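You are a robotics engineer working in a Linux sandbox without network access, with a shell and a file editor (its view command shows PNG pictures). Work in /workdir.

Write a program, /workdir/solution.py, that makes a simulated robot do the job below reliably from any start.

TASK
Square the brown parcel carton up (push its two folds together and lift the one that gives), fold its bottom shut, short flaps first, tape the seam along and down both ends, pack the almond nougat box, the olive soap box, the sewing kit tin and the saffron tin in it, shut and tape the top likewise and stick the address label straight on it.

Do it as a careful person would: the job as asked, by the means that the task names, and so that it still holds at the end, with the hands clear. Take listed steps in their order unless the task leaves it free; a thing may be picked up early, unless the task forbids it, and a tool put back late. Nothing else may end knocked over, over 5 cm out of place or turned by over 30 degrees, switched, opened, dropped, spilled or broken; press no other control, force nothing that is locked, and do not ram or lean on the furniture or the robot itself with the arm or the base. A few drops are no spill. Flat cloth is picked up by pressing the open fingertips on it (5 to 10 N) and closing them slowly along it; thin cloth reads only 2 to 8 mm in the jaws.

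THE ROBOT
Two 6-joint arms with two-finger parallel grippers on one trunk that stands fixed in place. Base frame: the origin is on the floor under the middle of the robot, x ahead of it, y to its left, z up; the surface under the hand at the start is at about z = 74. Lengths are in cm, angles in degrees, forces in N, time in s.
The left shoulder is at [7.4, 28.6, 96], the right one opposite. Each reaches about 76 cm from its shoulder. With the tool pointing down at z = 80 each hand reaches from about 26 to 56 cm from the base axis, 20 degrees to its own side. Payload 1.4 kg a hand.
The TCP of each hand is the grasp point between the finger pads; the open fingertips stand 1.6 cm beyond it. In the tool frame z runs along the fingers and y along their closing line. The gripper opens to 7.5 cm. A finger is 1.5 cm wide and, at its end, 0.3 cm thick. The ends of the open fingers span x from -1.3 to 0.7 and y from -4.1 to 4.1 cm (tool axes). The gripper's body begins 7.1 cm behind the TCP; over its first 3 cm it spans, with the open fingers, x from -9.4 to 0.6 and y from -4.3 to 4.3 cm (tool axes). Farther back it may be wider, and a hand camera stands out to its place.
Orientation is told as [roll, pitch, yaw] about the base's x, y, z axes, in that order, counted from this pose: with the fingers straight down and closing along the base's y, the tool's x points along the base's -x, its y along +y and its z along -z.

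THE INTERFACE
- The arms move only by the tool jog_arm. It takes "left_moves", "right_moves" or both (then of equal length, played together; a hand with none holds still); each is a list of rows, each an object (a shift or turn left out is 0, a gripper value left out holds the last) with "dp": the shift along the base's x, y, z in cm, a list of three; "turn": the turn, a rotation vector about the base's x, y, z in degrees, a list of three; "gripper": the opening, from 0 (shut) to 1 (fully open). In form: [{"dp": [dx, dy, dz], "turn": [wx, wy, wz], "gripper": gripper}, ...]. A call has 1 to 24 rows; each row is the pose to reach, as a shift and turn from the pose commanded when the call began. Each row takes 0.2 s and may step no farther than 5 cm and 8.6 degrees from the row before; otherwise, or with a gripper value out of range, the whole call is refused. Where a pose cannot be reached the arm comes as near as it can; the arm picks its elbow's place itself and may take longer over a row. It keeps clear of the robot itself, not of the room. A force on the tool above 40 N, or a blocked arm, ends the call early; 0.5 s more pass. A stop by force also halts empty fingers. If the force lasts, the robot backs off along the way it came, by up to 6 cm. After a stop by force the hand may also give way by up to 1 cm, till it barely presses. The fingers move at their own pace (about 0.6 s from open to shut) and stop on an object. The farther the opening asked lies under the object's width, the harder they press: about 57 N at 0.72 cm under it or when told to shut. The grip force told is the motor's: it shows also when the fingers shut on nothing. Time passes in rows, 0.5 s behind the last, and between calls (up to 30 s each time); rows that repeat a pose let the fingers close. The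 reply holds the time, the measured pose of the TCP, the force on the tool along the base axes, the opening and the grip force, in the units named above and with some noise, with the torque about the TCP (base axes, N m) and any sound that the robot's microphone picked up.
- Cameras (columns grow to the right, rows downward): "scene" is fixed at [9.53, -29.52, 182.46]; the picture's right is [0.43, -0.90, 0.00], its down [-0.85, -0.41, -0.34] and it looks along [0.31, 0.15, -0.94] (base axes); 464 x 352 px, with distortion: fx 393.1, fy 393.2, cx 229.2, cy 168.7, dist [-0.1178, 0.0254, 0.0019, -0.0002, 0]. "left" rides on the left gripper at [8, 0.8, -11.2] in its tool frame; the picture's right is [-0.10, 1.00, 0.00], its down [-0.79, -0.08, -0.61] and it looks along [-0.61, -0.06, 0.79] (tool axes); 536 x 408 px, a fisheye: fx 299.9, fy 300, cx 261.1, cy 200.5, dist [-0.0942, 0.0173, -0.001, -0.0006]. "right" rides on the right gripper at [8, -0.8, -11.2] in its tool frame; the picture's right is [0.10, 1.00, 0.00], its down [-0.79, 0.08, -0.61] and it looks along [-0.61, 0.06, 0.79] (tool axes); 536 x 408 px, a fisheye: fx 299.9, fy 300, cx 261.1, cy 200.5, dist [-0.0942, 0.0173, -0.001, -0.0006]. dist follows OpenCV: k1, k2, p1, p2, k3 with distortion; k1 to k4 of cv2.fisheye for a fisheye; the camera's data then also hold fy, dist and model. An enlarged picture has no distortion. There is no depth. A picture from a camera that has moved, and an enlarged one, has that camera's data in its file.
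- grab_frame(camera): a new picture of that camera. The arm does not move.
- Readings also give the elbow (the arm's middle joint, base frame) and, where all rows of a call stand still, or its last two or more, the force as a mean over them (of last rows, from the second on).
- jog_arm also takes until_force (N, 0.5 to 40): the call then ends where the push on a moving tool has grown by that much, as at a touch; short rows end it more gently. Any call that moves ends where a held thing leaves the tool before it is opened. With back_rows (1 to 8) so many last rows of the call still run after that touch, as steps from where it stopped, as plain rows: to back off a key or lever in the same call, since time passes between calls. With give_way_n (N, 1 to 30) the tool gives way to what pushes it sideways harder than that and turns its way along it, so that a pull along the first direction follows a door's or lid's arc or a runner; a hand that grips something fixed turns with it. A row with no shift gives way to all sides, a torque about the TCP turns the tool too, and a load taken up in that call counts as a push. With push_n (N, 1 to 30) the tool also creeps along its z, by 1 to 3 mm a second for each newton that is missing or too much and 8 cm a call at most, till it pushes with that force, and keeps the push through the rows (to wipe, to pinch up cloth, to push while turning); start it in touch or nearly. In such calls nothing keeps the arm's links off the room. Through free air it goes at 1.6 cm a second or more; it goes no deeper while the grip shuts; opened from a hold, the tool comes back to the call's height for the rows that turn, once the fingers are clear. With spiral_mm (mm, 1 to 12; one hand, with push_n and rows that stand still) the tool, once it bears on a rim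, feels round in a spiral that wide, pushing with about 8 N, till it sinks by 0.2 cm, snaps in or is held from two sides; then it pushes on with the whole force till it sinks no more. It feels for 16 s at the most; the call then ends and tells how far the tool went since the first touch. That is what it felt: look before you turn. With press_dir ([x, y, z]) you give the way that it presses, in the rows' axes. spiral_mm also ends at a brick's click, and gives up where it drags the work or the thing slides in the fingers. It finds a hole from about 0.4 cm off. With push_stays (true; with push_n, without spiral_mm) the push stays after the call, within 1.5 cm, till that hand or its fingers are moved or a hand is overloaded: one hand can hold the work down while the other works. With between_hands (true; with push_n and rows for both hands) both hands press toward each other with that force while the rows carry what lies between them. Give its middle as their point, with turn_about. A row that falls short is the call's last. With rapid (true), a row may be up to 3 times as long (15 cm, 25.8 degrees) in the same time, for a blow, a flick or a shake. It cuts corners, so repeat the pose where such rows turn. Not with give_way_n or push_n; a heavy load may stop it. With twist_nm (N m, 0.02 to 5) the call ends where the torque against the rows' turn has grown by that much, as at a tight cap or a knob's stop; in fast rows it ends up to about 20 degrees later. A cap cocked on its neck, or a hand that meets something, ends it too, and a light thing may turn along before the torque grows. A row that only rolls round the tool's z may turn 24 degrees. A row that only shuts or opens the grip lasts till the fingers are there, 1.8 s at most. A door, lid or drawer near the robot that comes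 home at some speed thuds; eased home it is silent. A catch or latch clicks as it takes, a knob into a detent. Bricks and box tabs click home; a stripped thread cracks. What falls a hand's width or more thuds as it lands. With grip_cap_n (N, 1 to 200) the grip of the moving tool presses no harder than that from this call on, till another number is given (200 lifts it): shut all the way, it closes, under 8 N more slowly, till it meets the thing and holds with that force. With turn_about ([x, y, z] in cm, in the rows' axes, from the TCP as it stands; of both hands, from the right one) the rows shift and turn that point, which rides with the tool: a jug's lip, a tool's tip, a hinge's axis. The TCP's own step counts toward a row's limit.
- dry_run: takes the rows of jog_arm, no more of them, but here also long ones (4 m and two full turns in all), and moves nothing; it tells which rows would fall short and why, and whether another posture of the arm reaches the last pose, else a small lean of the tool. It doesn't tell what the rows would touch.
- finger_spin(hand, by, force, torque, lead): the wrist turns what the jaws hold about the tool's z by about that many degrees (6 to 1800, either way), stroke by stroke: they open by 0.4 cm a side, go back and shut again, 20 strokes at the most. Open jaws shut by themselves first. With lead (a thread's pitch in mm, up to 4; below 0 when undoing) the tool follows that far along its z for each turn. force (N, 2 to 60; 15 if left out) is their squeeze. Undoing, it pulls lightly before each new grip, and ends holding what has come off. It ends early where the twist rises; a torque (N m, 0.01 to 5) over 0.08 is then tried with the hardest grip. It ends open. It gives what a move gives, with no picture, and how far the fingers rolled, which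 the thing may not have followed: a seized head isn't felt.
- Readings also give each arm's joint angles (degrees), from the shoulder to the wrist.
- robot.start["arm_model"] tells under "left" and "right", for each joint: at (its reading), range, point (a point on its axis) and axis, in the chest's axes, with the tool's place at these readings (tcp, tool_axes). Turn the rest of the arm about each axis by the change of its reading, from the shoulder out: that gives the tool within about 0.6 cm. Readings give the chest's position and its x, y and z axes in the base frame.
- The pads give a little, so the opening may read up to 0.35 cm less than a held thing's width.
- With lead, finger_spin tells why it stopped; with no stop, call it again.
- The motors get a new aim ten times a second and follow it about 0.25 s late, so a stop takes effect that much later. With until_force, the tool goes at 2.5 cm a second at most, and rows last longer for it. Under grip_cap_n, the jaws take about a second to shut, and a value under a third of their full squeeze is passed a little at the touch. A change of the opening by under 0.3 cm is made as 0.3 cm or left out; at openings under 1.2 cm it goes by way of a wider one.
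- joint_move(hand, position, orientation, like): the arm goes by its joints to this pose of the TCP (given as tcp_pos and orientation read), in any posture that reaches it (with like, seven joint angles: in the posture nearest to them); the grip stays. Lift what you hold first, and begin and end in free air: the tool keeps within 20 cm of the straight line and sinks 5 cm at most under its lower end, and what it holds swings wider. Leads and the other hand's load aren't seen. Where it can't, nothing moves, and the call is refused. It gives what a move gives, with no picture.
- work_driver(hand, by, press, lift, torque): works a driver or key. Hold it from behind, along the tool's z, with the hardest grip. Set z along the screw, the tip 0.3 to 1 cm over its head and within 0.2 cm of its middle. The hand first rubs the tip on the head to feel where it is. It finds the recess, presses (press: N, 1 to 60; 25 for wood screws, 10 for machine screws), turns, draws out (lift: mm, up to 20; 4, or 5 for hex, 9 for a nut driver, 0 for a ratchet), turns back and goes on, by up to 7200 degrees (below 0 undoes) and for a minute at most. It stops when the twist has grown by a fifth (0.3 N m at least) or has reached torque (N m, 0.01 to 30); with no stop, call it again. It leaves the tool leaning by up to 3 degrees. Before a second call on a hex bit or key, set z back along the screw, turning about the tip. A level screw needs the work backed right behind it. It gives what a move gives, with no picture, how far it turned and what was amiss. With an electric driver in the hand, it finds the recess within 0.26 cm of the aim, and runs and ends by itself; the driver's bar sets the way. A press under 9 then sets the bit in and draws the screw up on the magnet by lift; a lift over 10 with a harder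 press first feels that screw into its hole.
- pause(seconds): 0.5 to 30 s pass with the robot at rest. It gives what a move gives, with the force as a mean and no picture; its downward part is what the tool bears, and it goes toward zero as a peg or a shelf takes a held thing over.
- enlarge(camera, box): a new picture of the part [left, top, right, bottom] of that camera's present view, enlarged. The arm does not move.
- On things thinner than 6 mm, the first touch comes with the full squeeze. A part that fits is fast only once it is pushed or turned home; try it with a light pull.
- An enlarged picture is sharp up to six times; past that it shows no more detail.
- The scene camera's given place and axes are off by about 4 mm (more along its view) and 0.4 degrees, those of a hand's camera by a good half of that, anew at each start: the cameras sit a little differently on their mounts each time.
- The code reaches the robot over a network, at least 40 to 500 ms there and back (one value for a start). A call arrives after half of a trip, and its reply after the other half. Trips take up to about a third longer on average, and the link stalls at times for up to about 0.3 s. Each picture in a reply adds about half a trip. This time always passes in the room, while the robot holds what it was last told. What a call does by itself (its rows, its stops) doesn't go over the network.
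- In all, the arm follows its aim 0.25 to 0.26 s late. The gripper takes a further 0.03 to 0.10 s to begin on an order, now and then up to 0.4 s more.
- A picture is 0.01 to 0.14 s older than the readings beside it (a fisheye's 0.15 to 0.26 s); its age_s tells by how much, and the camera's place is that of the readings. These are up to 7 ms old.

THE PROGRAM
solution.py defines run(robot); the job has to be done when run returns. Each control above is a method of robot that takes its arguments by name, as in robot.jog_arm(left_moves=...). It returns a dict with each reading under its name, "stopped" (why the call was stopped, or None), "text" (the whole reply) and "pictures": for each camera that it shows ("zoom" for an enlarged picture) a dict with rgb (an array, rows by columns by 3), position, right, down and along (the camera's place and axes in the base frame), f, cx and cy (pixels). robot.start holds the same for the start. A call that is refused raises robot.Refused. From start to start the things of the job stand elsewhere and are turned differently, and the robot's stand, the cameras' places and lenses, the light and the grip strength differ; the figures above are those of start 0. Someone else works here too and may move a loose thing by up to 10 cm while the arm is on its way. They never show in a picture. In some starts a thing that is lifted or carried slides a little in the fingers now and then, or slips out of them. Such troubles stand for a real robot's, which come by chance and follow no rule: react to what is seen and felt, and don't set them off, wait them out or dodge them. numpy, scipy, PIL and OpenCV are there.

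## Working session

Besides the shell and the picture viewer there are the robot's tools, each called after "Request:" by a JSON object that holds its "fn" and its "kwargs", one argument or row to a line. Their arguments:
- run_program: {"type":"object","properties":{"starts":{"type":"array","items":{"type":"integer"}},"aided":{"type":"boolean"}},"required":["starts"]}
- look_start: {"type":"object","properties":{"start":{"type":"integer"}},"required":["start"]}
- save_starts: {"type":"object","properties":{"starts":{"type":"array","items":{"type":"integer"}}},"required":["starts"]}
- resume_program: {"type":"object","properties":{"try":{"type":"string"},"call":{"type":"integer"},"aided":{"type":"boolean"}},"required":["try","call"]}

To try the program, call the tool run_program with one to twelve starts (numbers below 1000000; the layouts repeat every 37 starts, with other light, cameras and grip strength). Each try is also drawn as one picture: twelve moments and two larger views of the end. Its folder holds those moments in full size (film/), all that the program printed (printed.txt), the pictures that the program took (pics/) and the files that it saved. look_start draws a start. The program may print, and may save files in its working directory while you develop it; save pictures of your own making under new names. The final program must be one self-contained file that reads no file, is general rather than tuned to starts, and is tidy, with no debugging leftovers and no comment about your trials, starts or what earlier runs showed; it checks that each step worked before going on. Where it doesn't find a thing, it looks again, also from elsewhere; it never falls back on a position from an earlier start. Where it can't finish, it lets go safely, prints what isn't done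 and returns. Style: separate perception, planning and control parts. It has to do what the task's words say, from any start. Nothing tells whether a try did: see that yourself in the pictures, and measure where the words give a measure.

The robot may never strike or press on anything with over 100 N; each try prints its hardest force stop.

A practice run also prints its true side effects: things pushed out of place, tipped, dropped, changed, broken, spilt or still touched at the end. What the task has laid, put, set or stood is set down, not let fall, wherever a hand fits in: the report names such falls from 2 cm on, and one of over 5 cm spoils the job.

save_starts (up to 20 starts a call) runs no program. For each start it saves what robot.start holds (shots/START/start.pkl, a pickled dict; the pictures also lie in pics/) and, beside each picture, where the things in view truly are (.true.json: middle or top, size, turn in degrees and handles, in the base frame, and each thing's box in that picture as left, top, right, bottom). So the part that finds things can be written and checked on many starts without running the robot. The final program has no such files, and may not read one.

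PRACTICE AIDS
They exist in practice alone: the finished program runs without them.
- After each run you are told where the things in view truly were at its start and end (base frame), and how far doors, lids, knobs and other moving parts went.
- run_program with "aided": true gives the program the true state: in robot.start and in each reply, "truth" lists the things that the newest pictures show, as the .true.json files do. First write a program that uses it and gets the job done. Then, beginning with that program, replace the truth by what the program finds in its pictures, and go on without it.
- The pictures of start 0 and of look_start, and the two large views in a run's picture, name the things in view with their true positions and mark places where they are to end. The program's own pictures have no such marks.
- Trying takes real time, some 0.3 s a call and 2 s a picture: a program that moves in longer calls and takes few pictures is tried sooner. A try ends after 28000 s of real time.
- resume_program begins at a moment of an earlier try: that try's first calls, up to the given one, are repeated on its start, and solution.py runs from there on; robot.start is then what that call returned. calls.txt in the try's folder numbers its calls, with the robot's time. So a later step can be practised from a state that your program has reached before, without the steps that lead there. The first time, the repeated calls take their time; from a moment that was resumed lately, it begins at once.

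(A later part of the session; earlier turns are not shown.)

```bash
cd /workdir; cat prog/d_strokes.py
```

```text
def around(room, carton, without=(), balls=None):
    """Obstacles with the carton at another place or folded otherwise."""
    return Obstacles(room.blocks(("carton", *without)) + carton.blocks(without), balls)


def tool_options(yaw=0.0, lean=10.0, side=0.0):
    """Tool orientations as (cost, rotation); the nearer to the one named, the cheaper."""
    return [(abs(dy) / 120 + abs(dl) / 80 + abs(ds) / 80, down(yaw + dy, lean + dl, side + ds))
            for dy in (0, -15, 15, -30, 30, -50, 50, -75, 75) for dl in (0, -15, 15, 30, 45)
            for ds in (0, -10, 10, -25, 25, -45, 45) if abs(side + ds) <= 65 and lean + dl <= 80]


CAMERA_PLACE = vec(8, 0, -11.2)


def viewing(target, distance, bearing, pitch, pan=0.0):
    """TCP pose whose camera sees the target, past the fingertips, from this distance, bearing and pitch."""
    along = heading(bearing) * cosd(pitch) - EZ * sind(pitch)
    R = down(bearing + pan, 72 - pitch)
    return pose(np.asarray(target, float) - distance * along - R @ CAMERA_PLACE, R)


def plan_viewing(room, hand, target, distance, pitch=65, bearing=None):
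    """A pose for looking at the target that the arm can take, from as near this pitch and bearing as may be."""
    obstacles = Obstacles(room.blocks())
    bearing = yaw_of(target - ARM_FOOT[hand]) if bearing is None else bearing
    options = [(abs(turn) / 60 + abs(steeper) / 30 + abs(pan) / 50, (bearing + turn, pitch + steeper, pan))
               for turn in (0, -15, 15, -30, 30, -45, 45) for steeper in (0, -10, 10, -20, -30) for pan in (0, -20, 20, -40, 40)]
    return viewing(target, distance, *best_of(Body(hand, 7.5), options, lambda view: [(viewing(target, distance, *view), obstacles)], 2.5)[0])


# --------------------------------------------------------------------------------------
# Squaring the flat carton up
# --------------------------------------------------------------------------------------

def opened(left, angle):
    """The right fold of a carton that lies with its left fold here and is opened by this angle."""
    return left + vec(0, -24 - 17 * cosd(angle), 17 * sind(angle) + 0.5)


def reaching(hand, point, yaw=0.0, side=0.0, least=6.0):
    """Fingers as nearly down as the arm allows with its fingertips at this point."""
    leans = least + np.arange(0, 54, 2.0)
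    spares = [min(reach(hand, tip_at(point, down(yaw, lean, side))), 9.0) for lean in leans]
    return down(yaw, leans[np.argmax(spares)], side)


def squeezing(left, right, force, yaw=0.0, leans=(0, 0), down_forces=(2, 0)):
    """Commands that push the folds at these points together."""
    way, commands = unit(right - left), {}
    for hand, fold, lean, bearing in zip(HANDS, (left, right), leans, down_forces):
        point = fold + 0.4 * MIRROR[hand] * way
        T = tip_at(point, reaching(hand, point, yaw, MIRROR[hand] * lean))
        commands[hand] = pressing(hand, T, -MIRROR[hand] * force * way - bearing * EZ, point)
    return commands


def beside_folds(flat, offset, z):
    """Poses with the fingertips just outside the flat carton's folds, off their middles by offset."""
    left = apply(flat, (offset, FLAT / 2 + 1.3, z))
    return squeezing(left, left - (FLAT + 2.6) * flat[:3, 1], 0, yaw_of(flat[:3, 0]), down_forces=(0, 0))


def plan_fold_hold(room, flat):
    """How far off the middle of the folds the fingers find most room."""
    obstacles = Obstacles(room.blocks(("table", "flat")))
    return max((0, -1.5, 1.5, -3, 3), key=lambda offset: -abs(offset) / 6 + min(1.0, *(
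        margin(Body(hand), [(T, obstacles)]) for hand, T in beside_folds(flat, offset, 0).items())))


def unfolding(left, angle, force):
    """Commands that follow the carton as it opens; the right hand ends by pressing its corner over."""
    right = opened(left, angle)
    way = unit(right - left)
    behind = left + 0.4 * EY + np.interp(angle, (35, 50), (0, 1.3)) * EZ
    R = reaching("right", right, 0, np.interp(angle, (28, 50, 100, 150), (-8, 3, -35, -35)), 8 + min(angle, 100) / 10)
    return {"left": pressing("left", tip_at(behind, reaching("left", behind, 0, -np.interp(angle, (40, 100), (29, 48)))),
                             force * way - np.interp(angle, (30, 40), (1.5, 0)) * EZ, behind),
            "right": pressing("right", pose(right - R @ vec(-0.3, 0.6, 0), R),
                              -force * way - np.interp(angle, (80, 100), (0, 3)) * EZ, right)}


def squaring_places(room):
    """Where the left fold lies while the carton is popped open, and while it is pressed over."""
    obstacles = Obstacles(room.blocks(("table", "flat")))

    def rating(x, y, outline):
        section = np.vstack([np.linspace(a, b, 6) for a, b in zip(outline, outline[1:])])
        balls = np.array([(x + dx, y + dy, TABLE + z, 0) for dy, z in section for dx in np.linspace(-13.5, 13.5, 7)])
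        return min(obstacles.gap(balls), 2.5) - max(room.near_edge + 6 - x, 0)

    xs, ys = np.arange(34.0, 50), np.arange(-12.0, 24)
    over, popping = [(12, 12), (0, 0), (-24, 0), (-34, 12)], [(9, 5), (4, 0), (0, 0), (-24, 0), (-42, 6)]
    x, end = max(itertools.product(xs, ys), key=lambda p: rating(*p, over) - abs(p[0] - 43) / 8 - abs(p[1] - 12) / 15)
    start = max(ys[ys < end + 9], key=lambda y: rating(x, y, popping) - abs(y - 18) / 15)
    return vec(x, start, TABLE), vec(x, end, TABLE)


# --------------------------------------------------------------------------------------
# Moving the carton
# --------------------------------------------------------------------------------------

def glide(carton, place, count):
    """The carton on its way to another place, always just on the table."""
    return [carton.moved(between) for between in np.linspace(carton.place, place, count)]


def flap_hold(carton, slant, along, flip, tip=0.0, off=0.0):
    """TCP pose at the far upper flap; the hand may slant along the flap and tip outward from it."""
    R = rot(EY, tip) @ tool_axes(-cosd(slant) * EZ - sind(slant) * EY, flip * EX)
    return carton.flap_frame("far", 0) @ pose((0, along, FLAP - 2.3 - max(tip, 0) / 30 + off), R)


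def plan_carry(room, cartons):
    """The hand that holds the far flap, and its poses before, at and after these placings of the carton."""
    obstacles = [around(room, carton) for carton in cartons]
    tilts = [carton.place[3] for carton in cartons]

    def poses(grip, first, last):
        tips = [max(first + tilts[0] - tilt, 0) + last * max(tilt / 30 - 2, 0) for tilt in tilts]
        return ([flap_hold(cartons[0], *grip, tips[0], 6.5)] + [flap_hold(c, *grip, tip) for c, tip in zip(cartons, tips)]
                + [flap_hold(cartons[-1], *grip, last, 6.0)])

    options = [(abs(slant) / 150 + abs(along) / 12 + first / 150 - last / 40, ((slant, along, flip), first, last))
               for slant in range(-60, 61, 10) for along in (0, 3, -3) for flip in (1, -1)
               for first in ((12, 24, 36) if tilts[0] < 45 else (0,)) for last in (0, -12)]
    choice, _ = best_of(Body("right", 6.0), options,
                        lambda choice: list(zip(poses(*choice), [obstacles[0], *obstacles, obstacles[-1]])), 1.4)
    return poses(*choice)


def end_hold(hand, R, middle, yaw, force, out=0.0):
    """Command that sets the shut fingertips on an end wall. The hand turns half as far as the carton."""
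    inward = MIRROR[hand] * heading(yaw + 90)
    point = middle - inward * (LONG / 2 + 0.1 + out)
    return pressing(hand, touching(point, rot(EZ, yaw / 2) @ R, inward), force * inward + 0.04 * force * EZ, point)


def plan_end_holds(room, stations):
    """A function for both hands' commands that hold the carton by its ends at these (middle, carton) stations."""
    obstacles = [around(room, carton) for _, carton in stations]
    axes = {hand: best_of(Body(hand, tips=False), tool_options(0, 10, MIRROR[hand] * 55), lambda R: [
        (end_hold(hand, R, middle, carton.yaw, 0, out), each)
        for (middle, carton), each in zip(stations, obstacles) for out in (0, 3)], 1.2)[0] for hand in HANDS}
    return lambda *station: {hand: end_hold(hand, axes[hand], *station) for hand in HANDS}


def outline(carton):
    """Balls along the edges of the carton's walls and flaps."""
    return np.vstack([placed(T, np.array([(0, a * half[1], b * half[2], 0) for a in np.linspace(-1, 1, 7) for b in (-1, 1)]))
                      for T, half in carton.blocks()])


def free_place(room, carton, room_wanted):
    """The place near this carton's that leaves it this much room on the table."""
    obstacles, balls = Obstacles(room.blocks(("table", "carton"))), outline(carton)

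    def rating(shift):
        overhang = max(room.near_edge + 9 - carton.place[0] - shift[0], 0)
        return min(obstacles.gap(balls + vec(*shift, 0, 0)), room_wanted) - overhang - np.hypot(*shift) / 5

    return carton.place + vec(*max(itertools.product(range(-6, 7), repeat=2), key=rating), 0, 0)


# --------------------------------------------------------------------------------------
# Folding flaps
# --------------------------------------------------------------------------------------

def crease_force(side, angle, rest=-5.0):
    """The force near a flap's tip that bends it to this angle, if left alone it stands at rest."""
    torque = np.interp(angle, (12, 90), (2.1, 2.45)) * (LONG + SHORT - SIDES[side][1])
    return torque * np.clip((angle - rest) / (17 if rest < 10 else 28), 0, 1) / np.interp(angle, (50, 100), (7.2, 6.3))


def pointing(carton, side, turn, skew, lean):
    """Tool orientation at a flap: turned about the fingers, skewed along the crease and leaning inward."""
    inward = -carton.outward(side)
    return rot(np.cross(inward, EZ), lean) @ rot(inward, skew) @ down(yaw_of(inward) + turn)


def creasing(carton, hand, side, style, angle, force=0.0, low=False):
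    """Command to press on a flap at this angle, near its tip or low. The style is an early and a late pointing."""
    early, late = np.reshape(style, (2, 3))
    turn, skew, lean = early + np.interp(angle, (15, 85), (0, 1)) * (late - early)
    lean -= np.interp(angle, (90, 150), (0, max(lean - 12, 0)))
    frame = carton.flap_frame(side, angle)
    point = apply(frame, (CARD / 2, 0, 4.0 if low else np.interp(angle, (50, 100), (7.2, 6.3))))
    T = touching(point, pointing(carton, side, turn, skew, lean), -frame[:3, 0])
    return pressing(hand, T, -force * frame[:3, 0] + 0.3 * (0 < angle < 80) * frame[:3, 2], point)


def plan_creasing(room, sides, first, last):
    """A style for each hand with which the two fold their flaps from one angle to the other."""
    carton = room.carton
    stations = [(first, False), (max(first, 5), first < 10), (15, False)] + [(a, False) for a in np.linspace(50, last, 4)]
    blocks = [room.blocks(sides.values() if angle > 0 else ()) for angle, _ in stations]

    def cost(hand, style):
        flank = apply(inv(carton.flap_frame(sides[hand], 5)) @ creasing(carton, hand, sides[hand], 2 * style, 5, 0, True),
                      finger_balls(0, False)[:, :3])
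        rubs = np.maximum(0.3 - flank[flank[:, 2] < FLAP + 1, 0], 0).max(initial=0)
        return abs(style[0]) / 200 + abs(style[1]) / 90 + (45 - style[2]) / 120 + 2 * rubs

    styles = list(itertools.product(range(-100, 101, 20), (0, -12, 12, -25, 25, -40, 40), (45, 35, 22)))
    options, plans = {hand: [(cost(hand, style), style) for style in styles] for hand in HANDS}, []
    for order in (HANDS, HANDS[::-1]):
        beyond = -2.5 * SIDES[sides[order[0]]][0]
        parting = placed(carton.T, np.array([(*beyond + along * np.cross(beyond, EZ) + (TOP + up) * EZ, 0)
                                             for along in range(-3, 4) for up in range(6, 21, 2)]))
        chosen, least, balls = {}, 99.0, [parting] * len(stations)
        for hand in order:
            def poses(style, share):
                return [creasing(carton, hand, sides[hand], style, angle, share * crease_force(sides[hand], angle), low)
                        for angle, low in stations]

            def stroke(style, part):
                return list(zip(poses(style, 0.25), obstacles))[part] + list(zip(poses(style, 1), fellows))[part]

            body, obstacles = Body(hand, tips=False), [Obstacles(each) for each in blocks]
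            fellows = [Obstacles(room.things["table"], each) for each in balls]
            early = best_of(body, options[hand], lambda style: stroke(2 * style, slice(3)))[0]
            lates = [(abs(turn) / 250 + abs(turn - early[0]) / 300 + abs(skew) / 90 + abs(35 - lean) / 150, early + (turn, skew, lean))
                     for turn in range(early[0] - 60, early[0] + 61, 20) for skew in (0, -12, 12, -25, 25) for lean in (45, 35, 15, 0)]
            chosen[hand], spare = best_of(body, lates, lambda style: stroke(style, slice(3, None)))
            least, balls = min(least, spare + (hand == order[0])), [body.at(T) for T in poses(chosen[hand], 1)]
        plans.append((least, chosen))
    return max(plans, key=lambda plan: plan[0])[1]


def twisting(carton, hand, side, grip, angle, torque=0.0, off=0.0):
    """Command to pinch a flap and turn it in. The grip is (slant, along, lever, flip)."""
    slant, along, lever, flip = grip
    frame = carton.flap_frame(side, angle)
    out, on, up = frame[:3, :3].T
    T = pose(apply(frame, (0, along, lever)), tool_axes(sind(slant) * on - cosd(slant) * up, flip * out)) @ pose((0, 0, -off))
    return exerting(hand, T, [(torque * out, frame[:3, 3]), (-torque * out, frame[:3, 3] + up), (-torque / 20 * EZ, frame[:3, 3])])


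def plan_twisting(room, hand, side, last, balls):
    """The grip on a flap that keeps the hand clear of the room and of the other arm."""
    stations = [(angle, off, around(room, room.carton.folded(**{side: angle}), (), balls))
                for angle, off in ((0, 5), (0, 0), (30, 0), (last, 0), (0.6 * last, 5))]
    width = LONG + SHORT - SIDES[side][1]
    options = [(abs(slant) / 200 + abs(share) / 3 + abs(6.5 - lever) / 3, (slant, share * width, lever, flip))
               for slant in (*range(-90, -39, 10), *range(-35, 36, 5), *range(40, 91, 10))
               for share in (0, -0.12, 0.12, -0.24, 0.24, -0.35, 0.35) for lever in (7, 6, 5) for flip in (1, -1)]
    return best_of(Body(hand, 3.6), options, lambda grip: [
        (twisting(room.carton, hand, side, grip, angle, off=off), obstacles) for angle, off, obstacles in stations], 1.7)[0]


def holding(carton, style, force=0.0):
    """Command for the left hand to keep the left short flap under the long ones."""
    frame = carton.flap_frame("left", 100)
    return pushing("left", apply(frame, (CARD / 2, 0, style[3])), pointing(carton, "left", *style[:3]), -frame[:3, 0], force)


def plan_holding(room, last):
    """The style of that hold which leaves most room to the long flaps as they are turned in."""
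    stages = [around(room, room.carton.folded(near=angle, far=angle), ("left", "right")) for angle in (0, 30, last)]
    options = [(abs(turn) / 200 + abs(skew) / 100 + abs(lean - 35) / 100 + (6 - lever) / 8, (turn, skew, lean, lever))
               for turn in range(-60, 61, 15) for skew in (0, -10, 10) for lean in (10, 20, 35, 45, 55) for lever in (6, 4.5)]
    return best_of(Body("left", tips=False), options, lambda style: [(holding(room.carton, style), each) for each in stages])[0]


# --------------------------------------------------------------------------------------
# Taping. The tape runs along the carton's -y: up the first wall, over the top, down the last wall
# --------------------------------------------------------------------------------------

UPRIGHT_GRIP = pose((-10.8, -1.7, -1.2), rot(EY, -9))


def at_handle(point, yaw, lean=0.0, force=0.0):
    """Command for the left hand at the gun's handle, leaning at least this far and bearing this force."""
    return pressing("left", pose(point, reaching("left", point - EZ, yaw, 0, lean)), force * EZ)


# Stations of the roller: (along, drop below the top, face, the gun's tilt, force, distance off the surface)
FIRST_WALL, ON_TOP, LAST_WALL = -90, 0, 90
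OVER_FIRST, ABOVE_FIRST = (-END - 1, 0, ON_TOP, -5, 0, 7), (-END, -3, FIRST_WALL, -43, 0, 2.5)
BEFORE_FIRST, ON_FIRST = (-END, 5.5, FIRST_WALL, -44, 0, 2.5), (-END, 5.5, FIRST_WALL, -44, 5)
UP_FIRST_WALL = [(-END, 0.5, FIRST_WALL, -43, 5), (-END, -1, FIRST_WALL, -42, 4.5), (-END, -2.8, FIRST_WALL, -38, 3)]
ONTO_TOP, MIDWAY = (1.5 - END, 0, ON_TOP, -33), (-3, 0, ON_TOP, -22, 6)
SECOND_HALF = [(3, 0, ON_TOP, 5, 6), (9, 0, ON_TOP, 36, 6), (END - 0.7, 0, ON_TOP, 45, 5)]
OFF_TOP = [(END, 0, ON_TOP, 47, 0, 0.5), (END, -1.5, LAST_WALL, 47, 0, 2)]
BEFORE_LAST = (END, 3.2, LAST_WALL, 47, 0, 2)
DOWN_LAST_WALL = [(END, 3.2, LAST_WALL, 47, 5), (END, 0.9, LAST_WALL, 47, 5), (END, 5.5, LAST_WALL, 47, 5)]
CUT = [(END, 5, LAST_WALL, 26, 4), (END, 4, LAST_WALL, 28, 0, 2.5), (END, -9, LAST_WALL, 15, 0, 2.5)]
FIRST_LEG = [OVER_FIRST, BEFORE_FIRST, ON_FIRST, UP_FIRST_WALL[-1], (*ONTO_TOP, 6), MIDWAY]
LAST_LEG = [MIDWAY, *SECOND_HALF, OFF_TOP[-1], BEFORE_LAST, DOWN_LAST_WALL[-1], CUT[-1]]


def seam_station(carton, along, drop, face, tilt, force=0.0, off=0.0):
    """Gun pose with the roller on the seam's line, and the force with which it presses there."""
    ahead = -carton.T[:3, 1]
    normal = cosd(face) * EZ + sind(face) * ahead
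    centre = apply(carton.T, (0, -along, TOP - drop)) + (ROLLER_RADIUS + off) * normal
    x, y = -cosd(tilt) * EZ - sind(tilt) * ahead, -cosd(tilt) * ahead + sind(tilt) * EZ
    return pose(centre, np.column_stack([x, y, np.cross(x, y)])) @ pose(-ROLLER), -force * normal


def rolling(carton, grip, *station):
    """Command for the left hand, which holds the gun with this grip, to press the roller on at a station."""
    gun, push = seam_station(carton, *station)
    return exerting("left", gun @ grip, [(GUN_WEIGHT * EZ, apply(gun, GUN_MIDDLE)), (push, apply(gun, ROLLER))])


def seam_hold(carton, along, style, force=0.0, off=0.0):
    """Command for the open right hand to press both long flaps down."""
    turn, lean = style
    R = rot(carton.T[:3, 0], lean) @ down(carton.yaw + 90 + turn)
    return pushing("right", apply(carton.T, (0, -along, TOP + off)), R, -EZ, force)


def edge_hold(carton, along, R, force=0.0, off=0.0):
    """Command for the shut right hand to hold the carton down beside the tape."""
    return pushing("right", apply(carton.T, (SHORT / 2 - 2, -along, TOP + off)), R, -EZ, force)


def gun_arm(grip):
    return Body("left", HANDLE_WIDTH, placed(inv(grip), GUN_BODY), tips=False)


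def gun_sweep(carton, grip, stations):
    """Balls of the left arm and the gun at these stations, and of the arm as it is commanded there."""
    gun, bare = gun_arm(grip), Body("left", HANDLE_WIDTH, tips=False)
    return np.vstack([gun.at(seam_station(carton, *station)[0] @ grip) for station in stations]
                     + [bare.at(rolling(carton, grip, *station)) for station in stations])


def plan_taping(room, carton, grip):
    """How the right hand holds the shut carton for the first and for the last leg of the tape."""
    first, last = (Obstacles(room.blocks(("carton",)), gun_sweep(carton, grip, leg)) for leg in (FIRST_LEG, LAST_LEG))
    options = [(abs(along - 3) / 8 + abs(lean - 30) / 80 + abs(turn) / 400, (along, (turn, lean)))
               for along in (1, 3, 5, 7) for lean in (0, 15, 30, 45) for turn in (0, 180)]
    seam = best_of(Body("right", 7.5), options, lambda hold: [
        (seam_hold(carton, *hold, force, off), first) for force, off in ((0, 8), (0, 0), (12, 0))])[0]
    options = [(cost + abs(along) / 12, (along, R)) for along in (0, -4, 4, 7) for cost, R in tool_options(20, 20, 45)]
    edge = best_of(Body("right"), options, lambda hold: [
        (edge_hold(carton, *hold, force, off), last) for force, off in ((0, 3), (0, 0), (12, 0))])[0]
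    return seam, edge


class Workplace:
    """Rates places at which the carton, with its lower flaps as given, could be folded and taped."""

    def __init__(self, room, lower):
        gripping = block(room.poses["gun"] @ pose(HANDLE + 14 * EZ), (20, 11, 20))
        self.standing = Obstacles(room.blocks(("table", "carton")) + [gripping])
        self.taping, self.arm = Obstacles(room.blocks(("carton", "gun"))), gun_arm(UPRIGHT_GRIP)
        self.edges, self.lower = outline(Carton((0, 0, 0, 90), 60, lower)), lower

    def spares(self, place):
        """The room (cm) that is left in each of several respects."""
        ends = (BEFORE_FIRST, ON_FIRST, ABOVE_FIRST, OFF_TOP[-1], BEFORE_LAST, DOWN_LAST_WALL[-1], CUT[-1])
        yield self.standing.gap(placed(level(*place[:2], 0, place[2]), self.edges)) - 0.5
        carton = Carton(place, 90, self.lower)
        for station in ends:
            yield margin(self.arm, [(seam_station(carton, *station)[0] @ UPRIGHT_GRIP, self.taping)]) - 0.5
            yield reach("left", rolling(carton, UPRIGHT_GRIP, *station)) / 3
        if self.lower:
            yield 1 + min(reach("right", T) for T in stowing(carton, *SLOTS[SEWING])) / 4
        sweep = gun_sweep(carton, UPRIGHT_GRIP, ends[3:6])
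        yield 1 + max(arms_gap(sweep, Body("right").at(edge_hold(carton, *hold, 12)))
                      for hold in ((0, down(30, 20, 65)), (7, down(30, 40, 30))))


def work_spot(room, lower):
    """Where the carton, with its lower flaps as given, has most room to be folded and taped."""
    spares = Workplace(room, lower).spares

    def cost(place):
        x, y, yaw, _ = place
        overhang = max(room.near_edge + 13 - x, 0)
        return overhang / 3 + abs(x - 42) / 8 + max(x - 44, 0) / 8 + abs(y - 2) / 20 + abs(yaw + 46) / 40

    score, best = -99.0, None
    for place in sorted(itertools.product(range(37, 50), range(-10, 13), range(-61, -30, 3), [90]), key=cost):
        rating = 1.5 - cost(place)
        if rating <= score:
            break
        for spare in spares(place):
            rating = min(rating, spare - cost(place))
            if rating <= score:
                break
        if rating > score:
            score, best = rating, vec(*place)
    return best


# --------------------------------------------------------------------------------------
# Packing: two stacks, which leave the right short flap room to be folded well over
# --------------------------------------------------------------------------------------

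# Where the hand lets go in the carton (across, along, above the floor, lean), and how far off its middle it may hold the good
SLOTS = {NOUGAT: (-4.0, 1.7, 0, 16), SOAP: (3.8, 1.7, 0, 16), SEWING: (-3.8, 1.9, 2.6, 15), SAFFRON: (3.7, 1.7, 3.4, 15)}
HOLDS = {NOUGAT: (0, -1, -2, -3), SOAP: (0, 1, -1, -2), SEWING: (0, -1, -2), SAFFRON: (0, -1)}


def good_grip(good, size, along, lean, turn=0.0, tilt=0.0):
    """TCP pose at a good, off its middle by along; the hand may be turned against it and tilted sideways."""
    frame = good @ pose((0, 0, 2.0 - size[2] / 2), rot(EZ, 180 * (abs(turn) > 90))) @ pose((0, along, 0))
    return frame @ pose(R=rot(EZ, wrap(turn, 180)) @ rot(EY, tilt) @ down(90, lean))


def stowing(carton, across, along, height, lean):
    """TCP poses above, on the way to and at a slot. The hand enters amid the flaps, tilted away from the wall."""
    amid = 0.17 * lean - 0.9
    return [carton.T @ pose((x, y, z + 3.35 - WALL / 2), rot(EY, -14 * np.sign(across)) @ down(90, tipped))
            for x, y, z, tipped in ((0.4 * across, 2, 20.5, 28), (0.4 * across, amid, 12, lean),
                                    (0.7 * across, amid, 6 + height / 2, lean), (across, along, 3.5 + height * 0.7, lean),
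                                    (across, along, height, lean))]


def plan_fetching(room, name):
    """Poses above and at a good with a grip that suits its slot."""
    size, good, obstacles = GOODS[name], room.poses[name], Obstacles(room.blocks((name, "table")))
    options = [(rank / 8 + abs(more) / 40 + abs(tilt) / 25 + abs(wrap(turn, 180)) / 40, (along, SLOTS[name][3] + more, turn, tilt))
               for rank, along in enumerate(HOLDS[name]) for more in (0, 10, -10, -18, 20, 30)
               for turn in (0, 180, 25, -25, 155, -155) for tilt in (0, -12, 12)]

    def fetching(choice):
        return [shifted(good_grip(good, size, *choice), up * EZ) for up in (6.5, 0)]

    return fetching(best_of(Body("right", 7.5), options, lambda choice: [(T, obstacles) for T in fetching(choice)], 1.0)[0])


# --------------------------------------------------------------------------------------
# Labelling
# --------------------------------------------------------------------------------------

def label_grip(label, turn, flip, pitch, twist=0.0):
    """TCP pose with the jaws above and below the label's free end, from its right side by turn."""
    R = rot(EY, pitch) @ rot(EX, -twist) @ tool_axes(heading(turn), flip * EZ)
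    return label @ tip_at((1.5 - LABEL[0] / 2, -1.5 * sind(turn), 0), R)


def label_place(carton, side):
    """Where the label is to lie: on a long flap, along the seam."""
    return carton.T @ pose((side * (SHORT - LABEL[1] - 1.6) / 2, 0, TOP + CARD), rot(EZ, -90))


def laying(place, turn, flip, pitch, twist, height):
    """TCP pose with the label's far end at its place and the pinched end this high."""
    length = LABEL[0] - 1.5
    ahead = length - math.sqrt(length ** 2 - min(height, 7) ** 2)
    return label_grip(place @ pose((ahead, 0, height)), turn, flip, pitch, twist)


def plan_labelling(room):
    """A grip (turn, flip) on the label, the hand's tilt at the feeder, and the flap and the tilt for laying it."""
    label, body, obstacles, plans = room.poses["label"], Body("left", 4.5), Obstacles(room.blocks()), []
    for grip in itertools.product((0, 20, 35, 50, 65), (1, -1)):
        options = [(pitch / 45 + abs(twist) / 30, (pitch, twist)) for pitch in (0, 10, 20, 30, 40) for twist in (0, 10, 20)]
        tilt, first = best_of(body, options, lambda tilt: [
            (shifted(label_grip(label, *grip, *tilt), up * EZ - back * label[:3, 0]), obstacles) for up, back in ((0.5, 2), (0.5, 4), (11, 0))], 1.0)
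        options = [(abs(pitch - 30) / 60 + abs(twist) / 20 + side / 10, (side, pitch, twist))
                   for side in (-1, 1) for pitch in (20, 30, 40, 50) for twist in (0, 10)]
        lay, last = best_of(Body("left", 1.0, tips=False), options, lambda lay: [
            (laying(label_place(room.carton, lay[0]), *grip, *lay[1:], height), obstacles) for height in (9, 1.2)], 0.8)
        plans.append((min(first, 1.0) + 3 * min(last, 0.2) - tilt[0] / 45 - tilt[1] / 30 - grip[0] / 200, grip, tilt, lay))
    return max(plans)[1:]


def smoothing(place, R, x, y, force=0.0, off=0.0):
    """Command for the shut right hand to press on the label at this point of it."""
    return pushing("right", apply(place, (x, y, off)), R, -EZ, force)


def plan_smoothing(room, place, balls):
    """The right hand's orientation for pressing the label on while the left hand still holds its end."""
    beside, alone = Obstacles(room.blocks(), balls), Obstacles(room.blocks())
    return best_of(Body("right", tips=False), tool_options(20, 15, 25), lambda R: [
        (smoothing(place, R, 9, 0, 0, 6), beside), (smoothing(place, R, 3.5, 0), beside),
        (smoothing(place, R, -4.5, 3), alone), (smoothing(place, R, -4.5, -3), alone)], 1.0)[0]
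```

```bash
cd /workdir; cat prog/e_control.py; cat dev/log.py dev/truth_eyes.py dev/probe.py
```

```text
# ======================================================================================
# Control
# ======================================================================================

class Failure(Exception):
    """A step could not be done."""


def other(hand):
    return HANDS[hand == "left"]


def together(commands):
    """A list of commands for both hands as a way for each."""
    return {hand: [command[hand] for command in commands] for hand in commands[0]}


class Arms:
    """Moves the two arms and keeps track of what they were last told."""

    def __init__(self, robot, room):
        self.robot, self.room = robot, room
        self.state = dict(robot.start)
        self.aim = {hand: self.at(hand) for hand in HANDS}
        self.held = dict.fromkeys(HANDS)
        self.weight = dict.fromkeys(HANDS)
        self.rests = {hand: rest_pose(hand) for hand in HANDS}
        self.heard = []

    def at(self, hand):
        R = Rotation.from_euler("xyz", self.state[hand + "_orientation"], degrees=True).as_matrix()
        return pose(self.state[hand + "_tcp_pos"], R @ TOOL_DOWN)

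    def fingertip(self, hand):
        return apply(self.at(hand), FINGER_END.mean(axis=0))

    def span(self):
        return np.linalg.norm(self.fingertip("left") - self.fingertip("right"))

    def opening(self, hand):
        return self.state[hand + "_opening"]

    def force(self, hand):
        return vec(*self.state[hand + "_ft_force"])

    def body(self, hand, opening=None, tips=True):
        return Body(hand, self.opening(hand) if opening is None else opening, self.held[hand], tips)

    def obstacles(self, hand=None, without=()):
        """The room and, if a hand is named, the other arm as it stands."""
        balls = None if hand is None else self.body(other(hand)).at(self.at(other(hand)))
        return Obstacles(self.room.blocks(without), balls)

    def call(self, name, **arguments):
        reply = getattr(self.robot, name)(**arguments)
        self.state.update(reply)
        self.heard += [sound.strip() for sound in (reply.get("heard") or "").split(",") if sound.strip()]
        return reply

    def look(self, camera):
        return Camera(self.call("grab_frame", camera=camera)["pictures"][camera])

    def enlarge(self, camera, box):
        return Camera(self.call("enlarge", camera=camera, box=[int(b) for b in box])["pictures"]["zoom"])

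    def wait(self, seconds):
        while seconds >= 0.5:
            self.call("pause", seconds=min(seconds, 30))
            seconds -= 30

    def bearing(self, hand, T, loads=()):
        """The command that holds the hand at T with what it carries, and with these further loads."""
        carried = [] if self.weight[hand] is None else [(self.weight[hand][0] * EZ, apply(T, self.weight[hand][1]))]
        return exerting(hand, T, carried + list(loads))

    def play(self, rows, grip=None, **options):
        """Send rows of poses, as many for each hand. Returns None, or why the arms stopped short."""
        for first in range(0, len(next(iter(rows.values()))), 24):
            moves = {}
            for hand, poses in rows.items():
                A = self.aim[hand]
                jaws = {"gripper": grip[hand] / 7.5} if grip and hand in grip else {}
                moves[hand + "_moves"] = [dict(dp=(T[:3, 3] - A[:3, 3]).tolist(),
                                               turn=rotvec(T[:3, :3] @ A[:3, :3].T).tolist(), **jaws)
                                          for T in poses[first:first + 24]]
            reply = self.call("jog_arm", **moves, **options)
            stop = reply["stopped"] or next((key for key in reply if "out of reach" in key), None)
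            for hand, poses in rows.items():
                self.aim[hand] = self.bearing(hand, self.at(hand)) if stop else poses[first:first + 24][-1]
            if stop:
                return stop
        return None

    def move(self, ways, step=3.0, turn=6.0, hold=1, grip=None, **options):
        """Go through way points, a list for each hand, on straight lines and in step with each other."""
        rows = {hand: [] for hand in ways}
        last = {hand: self.aim[hand] for hand in ways}
        for k in range(max(len(way) for way in ways.values())):
            goal = {hand: within_reach(hand, way[min(k, len(way) - 1)]) for hand, way in ways.items()}
            count = max(1, *(math.ceil(max(d / step, a / turn) - 1e-6) for d, a in
                             (apart(last[hand], goal[hand]) for hand in ways)))
            for hand in ways:
                rows[hand] += [blend(last[hand], goal[hand], (i + 1) / count) for i in range(count)]
            last = goal
        return self.play({hand: rows[hand] + [last[hand]] * hold for hand in ways}, grip, **options)

    def grip(self, hand, opening, force=200, hold=2):
        self.move({hand: [self.aim[hand]]}, hold=hold, grip={hand: opening}, grip_cap_n=force)

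    def holds(self, hand, width):
        """Whether the jaws stand as they would on a thing this wide."""
        return max(width - 0.45, width / 2) < self.opening(hand) < width + 0.45

    def park(self, *hands):
        goals = {hand: self.rests[hand] for hand in hands or HANDS if apart(self.aim[hand], self.rests[hand])[0] > 2}
        if goals:
            self.travel(goals)

    def travel(self, goals, grip=None, without=()):
        """Bring hands to these poses through free air, round whatever is in the way."""
        for attempt in range(3):
            stop = None
            for ways in self.schedule(goals, grip or {}, without):
                ways = {hand: [self.bearing(hand, arm_frames(hand, q)[-1]) for q in way] for hand, way in ways.items()}
                slow = any(self.weight[hand] for hand in ways)
                stop = stop or self.move(ways, step=3.5 if slow else 4.8, turn=5.0 if slow else 7.5, grip=grip)
            if stop is None or all(np.less(apart(self.at(hand), T), (2, 6)).all() for hand, T in goals.items()):
                return self.true_up(goals)
        raise Failure("an arm cannot get to where it is needed")

    def true_up(self, goals):
        """In free air: take up what the readings still differ from these poses."""
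        gaps = {hand: apart(self.at(hand), T) for hand, T in goals.items()}
        astray = [hand for hand, (distance, angle) in gaps.items() if distance > 0.7 or angle > 2.5]
        for hand in astray:
            self.aim[hand] = self.bearing(hand, self.at(hand))
        if astray:
            self.move({hand: [self.bearing(hand, goals[hand])] for hand in astray})

    def schedule(self, goals, grip, without):
        """Joint rows for the hands: together if they stay apart, else one after the other."""
        bodies = {hand: self.body(hand, max(self.opening(hand), grip.get(hand, 0))) for hand in HANDS}
        blocks, plans = self.room.blocks(without), []
        for order in itertools.permutations(goals):
            stands, ways, worst = {hand: self.at(hand) for hand in HANDS}, {}, 0.0
            for hand in order:
                obstacles = Obstacles(blocks, bodies[other(hand)].at(stands[other(hand)]))
                nodes, lack = route(bodies[hand], stands[hand], goals[hand], obstacles)
                ways[hand] = [q for qa, qb in zip(nodes, nodes[1:]) for q in joint_line(qa, qb, 6.5) + [qb]][:-1]
                stands[hand], worst = goals[hand], max(worst, lack)
            plans.append((worst, ways))
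            if worst < 0.3:
                break
        ways = min(plans, key=lambda plan: plan[0])[1]
        if len(ways) == 2:
            count = max(len(way) for way in ways.values())
            even = {hand: [way[math.ceil((k + 1) * len(way) / count) - 1] for k in range(count)]
                    for hand, way in ways.items()}
            if all(arms_gap(bodies["left"].at_joints(a), bodies["right"].at_joints(b)) > 2
                   for a, b in zip(even["left"], even["right"])):
                return [even]
        return [{hand: way} for hand, way in ways.items()]


# ---- development only: logging, truth, resuming ----
import pickle, traceback, time as _time
np.set_printoptions(suppress=True, linewidth=200, precision=2)
_LOG = open('log.txt', 'w')
def log(*a):
    print(*a, file=_LOG, flush=True)
def room_state(r):
    c = r.carton
    return dict(things=dict(r.things), poses=dict(r.poses), homes=dict(r.homes), near_edge=r.near_edge, carton=None if c is None else (c.place.copy(), dict(c.upper), c.lower))
def set_room(r, s):
    r.things, r.poses, r.near_edge = dict(s['things']), dict(s['poses']), s['near_edge']
    r.homes = dict(s.get('homes', {}))
    r.carton = None if s['carton'] is None else Carton(*s['carton'])
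def phase():
    st = [f.name for f in traceback.extract_stack()]
    return '/'.join([f for f in st if f not in ('<module>', 'call', 'play', 'move', 'grip', '<lambda>', 'run', '__init__', 'phase', '<listcomp>', '_run_code')][-2:])
_Arms = Arms
class Arms(_Arms):
    def __init__(self, robot, room):
        super().__init__(robot, room)
        self.n = 0; self.views = []; self.pics = []; self.trace = []
        self.T = {}; self.merge()
    def merge(self):
        self.T.update(self.truth())
    def call(self, name, **k):
        r = super().call(name, **k); self.n += 1
        if r.get('pictures'): self.pics.append((self.n, list(r['pictures'])[0]))
        if r.get('heard') and r['heard'].replace('rip', '').strip(', '): log('  HEARD', self.n, phase(), r['heard'])
        if r.get('stopped'): log('  STOP', self.n, phase(), r['stopped'][:110])
        for key in r:
            if 'out of reach' in key: log('  SHORT', self.n, phase(), key[:5], r[key][:110])
        return r
    def play(self, rows, grip=None, **o):
        s = super().play(rows, grip, **o)
        self.trace.append(dict(n=self.n, phase=phase(), t=self.state['time_s'], aim=dict(self.aim), at={h: self.at(h) for h in HANDS}, F={h: self.force(h) for h in HANDS},
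                               opening={h: self.opening(h) for h in HANDS}, heard=list(self.heard), room=room_state(self.room), held=dict(self.held), weight=dict(self.weight)))
        return s
    def truth(self):
        return {t["name"].replace("brown parcel carton ", ""): t for t in self.state.get("truth", [])}
    def record(self, tag, **ctx):
        self.views.append(dict(tag=tag, n=self.n, pics=self.pics, truth=self.truth(), at={h: self.at(h) for h in HANDS}, opening={h: self.opening(h) for h in HANDS}, room=room_state(self.room), **ctx))
        self.pics = []
    def dump(self):
        pickle.dump(self.views, open('views.pkl', 'wb')); pickle.dump(self.trace, open('trace.pkl', 'wb'))
_route = route
def route(body, A, B, obstacles):
    nodes, lack = _route(body, A, B, obstacles)
    if lack > 1.0: log('  route lacks', body.hand, phase(), round(lack, 1), len(nodes))
    return nodes, lack

def true_carton(T, old):
    """(place, corner, upper angles, lower angles) from the truth."""
    walls = [t for k, t in T.items() if k.endswith('wall')]
    F = [(k, vec(*t['pivot']), vec(*t['axis']), t['now']) for k, t in T.items() if k.endswith('flap')]
    if not F: return old.place, 90, {}, {}, -1, 0
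    if walls: ax = vec(*walls[0]['axis'])
    else: ax = old.T[:3, 2]
    tilt = math.degrees(math.asin(min(1, abs(ax[2]))))
    model = Carton((*old.place[:3], 90 if tilt > 45 else 0), old.upper, old.lower)
    for it in range(3):
        pairs = []
        for k, p, a, now in F:
            short = k.split()[0] in ('left', 'right')
            c = [(np.linalg.norm(model.flap_frame(s, 0, e)[:3, 3] - p), s, e) for s in (('left', 'right') if short else ('near', 'far')) for e in (1, -1)]
            _, s, e = min(c); pairs.append((s, e, p, a, now))
        if tilt > 45: dy = np.mean([wrap(yaw_of(a) - yaw_of(model.flap_frame(s, 0, e)[:3, 1]), 180) for s, e, p, a, now in pairs])
        else: dy = wrap(yaw_of(ax) - model.yaw, 180)
        model = model.moved(model.place + (0, 0, dy, 0))
        d = np.mean([p - model.flap_frame(s, 0, e)[:3, 3] for s, e, p, a, now in pairs], axis=0)
        model = model.moved(model.place + (d[0], d[1], 0, 0))
    w = (T.get('left wall') or T.get('right wall') or {}).get('now', 90)
    if tilt < 45 and 'inside' in T and not old.lower:
        c = T['inside']; p = np.r_[c['top'][:2], 0] + 4.5 * heading(model.yaw) - 8.6 * cosd(w) * heading(model.yaw + 90)
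        if np.linalg.norm(p[:2] - model.place[:2]) < 3: model = model.moved((*p[:2], model.yaw, 0))
    return model.place, w, {s: round(now) for s, e, p, a, now in pairs if e == 1}, {s: round(now) for s, e, p, a, now in pairs if e == -1}, round(tilt), round(d[2], 1)
def true_gun(T, Y):
    t = T['red tape gun']; c = vec(*t['centre']); m = vec(*t['handles'][0]); d = c - m
    n = unit(np.cross(d, Y)); X = rot(n, -math.degrees(math.atan2(1.7, 9.4))) @ unit(d)
    return pose(c, np.column_stack([X, np.cross(n, X), n]))
def true_pose(T, name):
    if name == 'flat':
        c = T['inside']; yaw = c['yaw'] + 90
        return level(*(np.r_[c['top'][:2], 74] + 4.5 * heading(yaw) - 8.5 * heading(yaw + 90)), wrap(yaw, 180))
    t = T[{'gun': 'red tape gun', 'label': 'address label'}.get(name, name)]
    return level(*t['centre'], t['yaw'] + 90 * (name == 'label'))
def rollrep(a, tag, grip=None):
    a.look('scene'); T = a.truth(); s = ''; a.pics.pop()
    tc = true_carton(T, a.room.carton); C = a.room.carton if tc is None else a.room.carton.moved(tc[0])
    if 'red tape gun' in T:
        G = inv(C.T) @ true_gun(T, a.at('left')[:3, 1]); r = apply(G, ROLLER)
        s = f's {-r[1]:.1f} n {r[0]:.1f} z {r[2] - TOP:.1f} g {math.degrees(math.asin(G[1, 0])):.0f} side {math.degrees(math.asin(G[0, 0])):.0f}'
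    if grip is not None:
        G = inv(a.room.carton.T) @ a.at('left') @ inv(grip); r = apply(G, ROLLER)
        s += f' | read s {-r[1]:.1f} n {r[0]:.1f} z {r[2] - TOP:.1f} g {math.degrees(math.asin(G[1, 0])):.0f} side {math.degrees(math.asin(G[0, 0])):.0f}'
    log(f'  [{a.n}]', tag, s, '| box', None if tc is None else np.round(tc[0] - a.room.carton.place, 1)[:3], None if tc is None else [tc[2].get(k) for k in ('near', 'far')], *a.heard)
if globals().get('ROLLREP', True):
    _roll = Taping.roll
    def roll(self, stations, **o):
        r = _roll(self, stations, **o); rollrep(self.arms, str(tuple(round(float(v), 1) for v in stations[-1])), self.grip); return r
    Taping.roll = roll

def run(robot):
    arms = Arms(robot, Room()); eyes = Eyes(arms); first, last = 0, globals().get('LAST', 99); snaps = {}
    R = globals().get('RESUME')
    if R:
        first, arms.n, arms.aim, arms.rests = R['step'], R['n'], R['aim'], R['rests']; set_room(arms.room, R['room']); eyes.__dict__.update(R['eyes'])
    try:
        for i, (what, step) in list(enumerate(STEPS))[first:last + 1]:
            snaps[i] = dict(step=i, n=arms.n, aim=dict(arms.aim), rests=dict(arms.rests), room=room_state(arms.room), eyes={k: v for k, v in eyes.__dict__.items() if k in ('correction',)})
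            pickle.dump(snaps, open('snaps.pkl', 'wb'))
            log(f'== {i} {what} [{arms.n}] t{arms.state["time_s"]:.0f}')
            step(arms, eyes); arms.dump()
        i += 1
        snaps[i] = dict(step=i, n=arms.n, aim=dict(arms.aim), rests=dict(arms.rests), room=room_state(arms.room), eyes={k: v for k, v in eyes.__dict__.items() if k in ('correction',)})
        pickle.dump(snaps, open('snaps.pkl', 'wb'))
        log(f'== done [{arms.n}] t{arms.state["time_s"]:.0f}')
    except Exception as e:
        log('FAILED', arms.n, traceback.format_exc()[-700:]); print('FAILED', what, repr(e))
    arms.dump()


class Eyes:
    def __init__(self, arms):
        self.a, self.room, self.scene = arms, arms.room, None
    def zoom(self, points, pad=6):
        if self.scene is None: self.scene = self.a.look('scene')
        uv = self.scene.project(np.array(points, float)); h, w = self.scene.rgb.shape[:2]
        lo, hi = np.clip(uv.min(0) - pad, 0, (w - 30, h - 30)), np.clip(uv.max(0) + pad, 30, (w, h))
        return self.a.enlarge('scene', [*lo, *hi])
    def survey(self):
        a, room = self.a, self.room
        def miss(L): return np.mean([np.linalg.norm(vec(*t['centre']) - L['centres'][k]) for k, t in a.T.items() if k in L['centres']])
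        k = min(LAYOUTS, key=lambda k: miss(LAYOUTS[k])); log('layout', k, round(miss(LAYOUTS[k]), 2)); set_room(room, LAYOUTS[k]['room'])
        a.park(); self.scene = a.look('scene'); a.record('survey'); T = a.truth()
        for lo, hi in (((20, 5), (85, 65)), ((20, -38), (70, 30)), ((20, -70), (75, -15))):
            self.zoom([(x, y, 76) for x in (lo[0], hi[0]) for y in (lo[1], hi[1])]); a.record('survey zoom')
        for name in list(room.poses):
            try: room.put(name, true_pose(T, name))
            except KeyError: log('  unseen', name)
    def flat(self):
        for h in HANDS: self.a.look(h); self.a.record('flat', hand=h)
        self.a.look('scene'); self.a.record('flat scene')
        new = true_pose(self.a.truth(), 'flat'); log('  flat', new[:2, 3], round(yaw_of(new[:3, 0])), 'moved', np.round(apart(new, self.room.poses['flat']), 1))
        self.room.put('flat', new); return new
    def carton(self, *hands):
        a = self.a; a.park(*hands); old = self.room.carton
        a.look('scene'); T = a.truth()
        self.zoom(outline(old)[:, :3], 12); T.update(a.truth()); a.state['truth'] = list(T.values()); a.record('carton', phase=phase())
        place, w, up, low, tilt, dz = true_carton(T, old)
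        log(f'  [{a.n}] {phase()} box', place, 'moved', np.round(place - old.place, 1)[:3], 'corner', w, 'tilt', tilt, 'dz', dz, up, low if old.lower else '')
        self.room.carton = old.moved(place); return w
    def close_look(self, hand, name):
        self.a.look(hand); self.a.record('close', hand=hand, name=name)
        try: new = true_pose(self.a.truth(), name)
        except KeyError:
            log('  unseen close', name); self.a.look('scene'); new = true_pose(self.a.truth(), name)
        if name in GOODS and abs(wrap(yaw_of(new[:3, 0]) - yaw_of(self.room.poses[name][:3, 0]))) > 90: new = new @ level(0, 0, 0, 180)
        log(f'  [{self.a.n}]', name, new[:3, 3], 'moved', np.round(apart(new, self.room.poses[name]), 1)); self.room.put(name, new); return new
    def sight_gun(self, grip):
        a = self.a; gun = a.at('left') @ inv(grip)
        a.look('scene'); T = a.truth()
        self.zoom(np.vstack([apply(gun, GUN_BODY[:, :3]), apply(gun, [ROLLER]), apply(self.room.carton.T, [(0, y, TOP) for y in (-12, 12)])]), 22); T.update(a.truth())
        a.look('right'); a.state['truth'] = list(T.values()); a.record('gun', grip=grip)
        if 'red tape gun' not in T: log('  gun unseen'); return grip
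        g = inv(true_gun(T, a.at('left')[:3, 1])) @ a.at('left'); log(f'  [{a.n}] grip', g[:3, 3], np.round(rotvec(g[:3, :3]), 1), a.opening('left')); return g
    def aim_label(self, place):
        a = self.a; a.look('left'); a.record('label in hand'); self.zoom(apply(place, [(x, y, z) for x in (-9, 9) for y in (-9, 9) for z in (0, 10)])); a.record('label zoom'); return place
    def tape(self):
        a, c = self.a, self.room.carton
        a.travel({h: plan_viewing(self.room, h, apply(c.T, (0, -MIRROR[h] * END, TOP - 2.5)), 24, 40, yaw_of(-c.outward(h))) for h in HANDS}, grip=dict.fromkeys(HANDS, 7.5))
        for h in HANDS: a.look(h); a.record('tape', hand=h)
_pack = pack
def pack(arms, eyes, name):
    _pack(arms, eyes, name)
    arms.look('right'); arms.record('packed', name=name); T = arms.truth(); C = inv(arms.room.carton.T)
    log(f'  [{arms.n}] packed', [(k.split()[1], np.round(apply(C, T[k]['centre']), 1).tolist(), T[k].get('tilt')) for k in GOODS if k in T and k not in arms.room.things])
_stick = stick_label
def stick_label(arms, eyes):
    _stick(arms, eyes); eyes.carton(); t = arms.truth().get('address label')
    if t: log('  label', np.round(apply(inv(arms.room.carton.T), t['centre']), 1), 'yaw', round(wrap(t['yaw'] - arms.room.carton.yaw, 180)), 'tilt', t['tilt'])
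STEPS[-1] = (STEPS[-1][0], stick_label)
_grip = Arms.grip
def grip(self, hand, opening, *a, **k):
    lab = phase().endswith('stick_label') and opening == 0
    if lab: self.look('left'); self.record('label before pinch')
    _grip(self, hand, opening, *a, **k)
    if lab: self.look('left'); self.record('label pinched')
Arms.grip = grip
_play = Arms.play
def play(self, rows, grip=None, **o):
    s = _play(self, rows, grip, **o); ph = phase().split('/')[-1]
    if ph in PROBE:
        self.look('scene'); self.pics.pop(); T = self.truth()
        if ph in ('pop', 'square_up'):
            w = T.get('left wall') or T.get('right wall') or {}; b = T.get('back wall', {}); i = T.get('inside', {})
            log(f'  [{self.n}] {ph} span {self.span():.1f} L', self.fingertip('left').round(1), 'R', self.fingertip('right').round(1), 'now', w.get('now'), 'in', i.get('top'), i.get('yaw'), 'backz', b.get('centre', [0] * 3)[2])
        else:
            tc = true_carton(T, self.room.carton); C = inv(self.room.carton.T)
            if tc: log(f'  [{self.n}] {ph}', np.round(tc[0] - self.room.carton.place, 1)[:3], 'c', tc[1], 'tilt', tc[4], tc[2], *[np.round(apply(C, self.fingertip(h)) - 5.05 * EZ, 1) for h in rows])
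    return s
Arms.play = play
```

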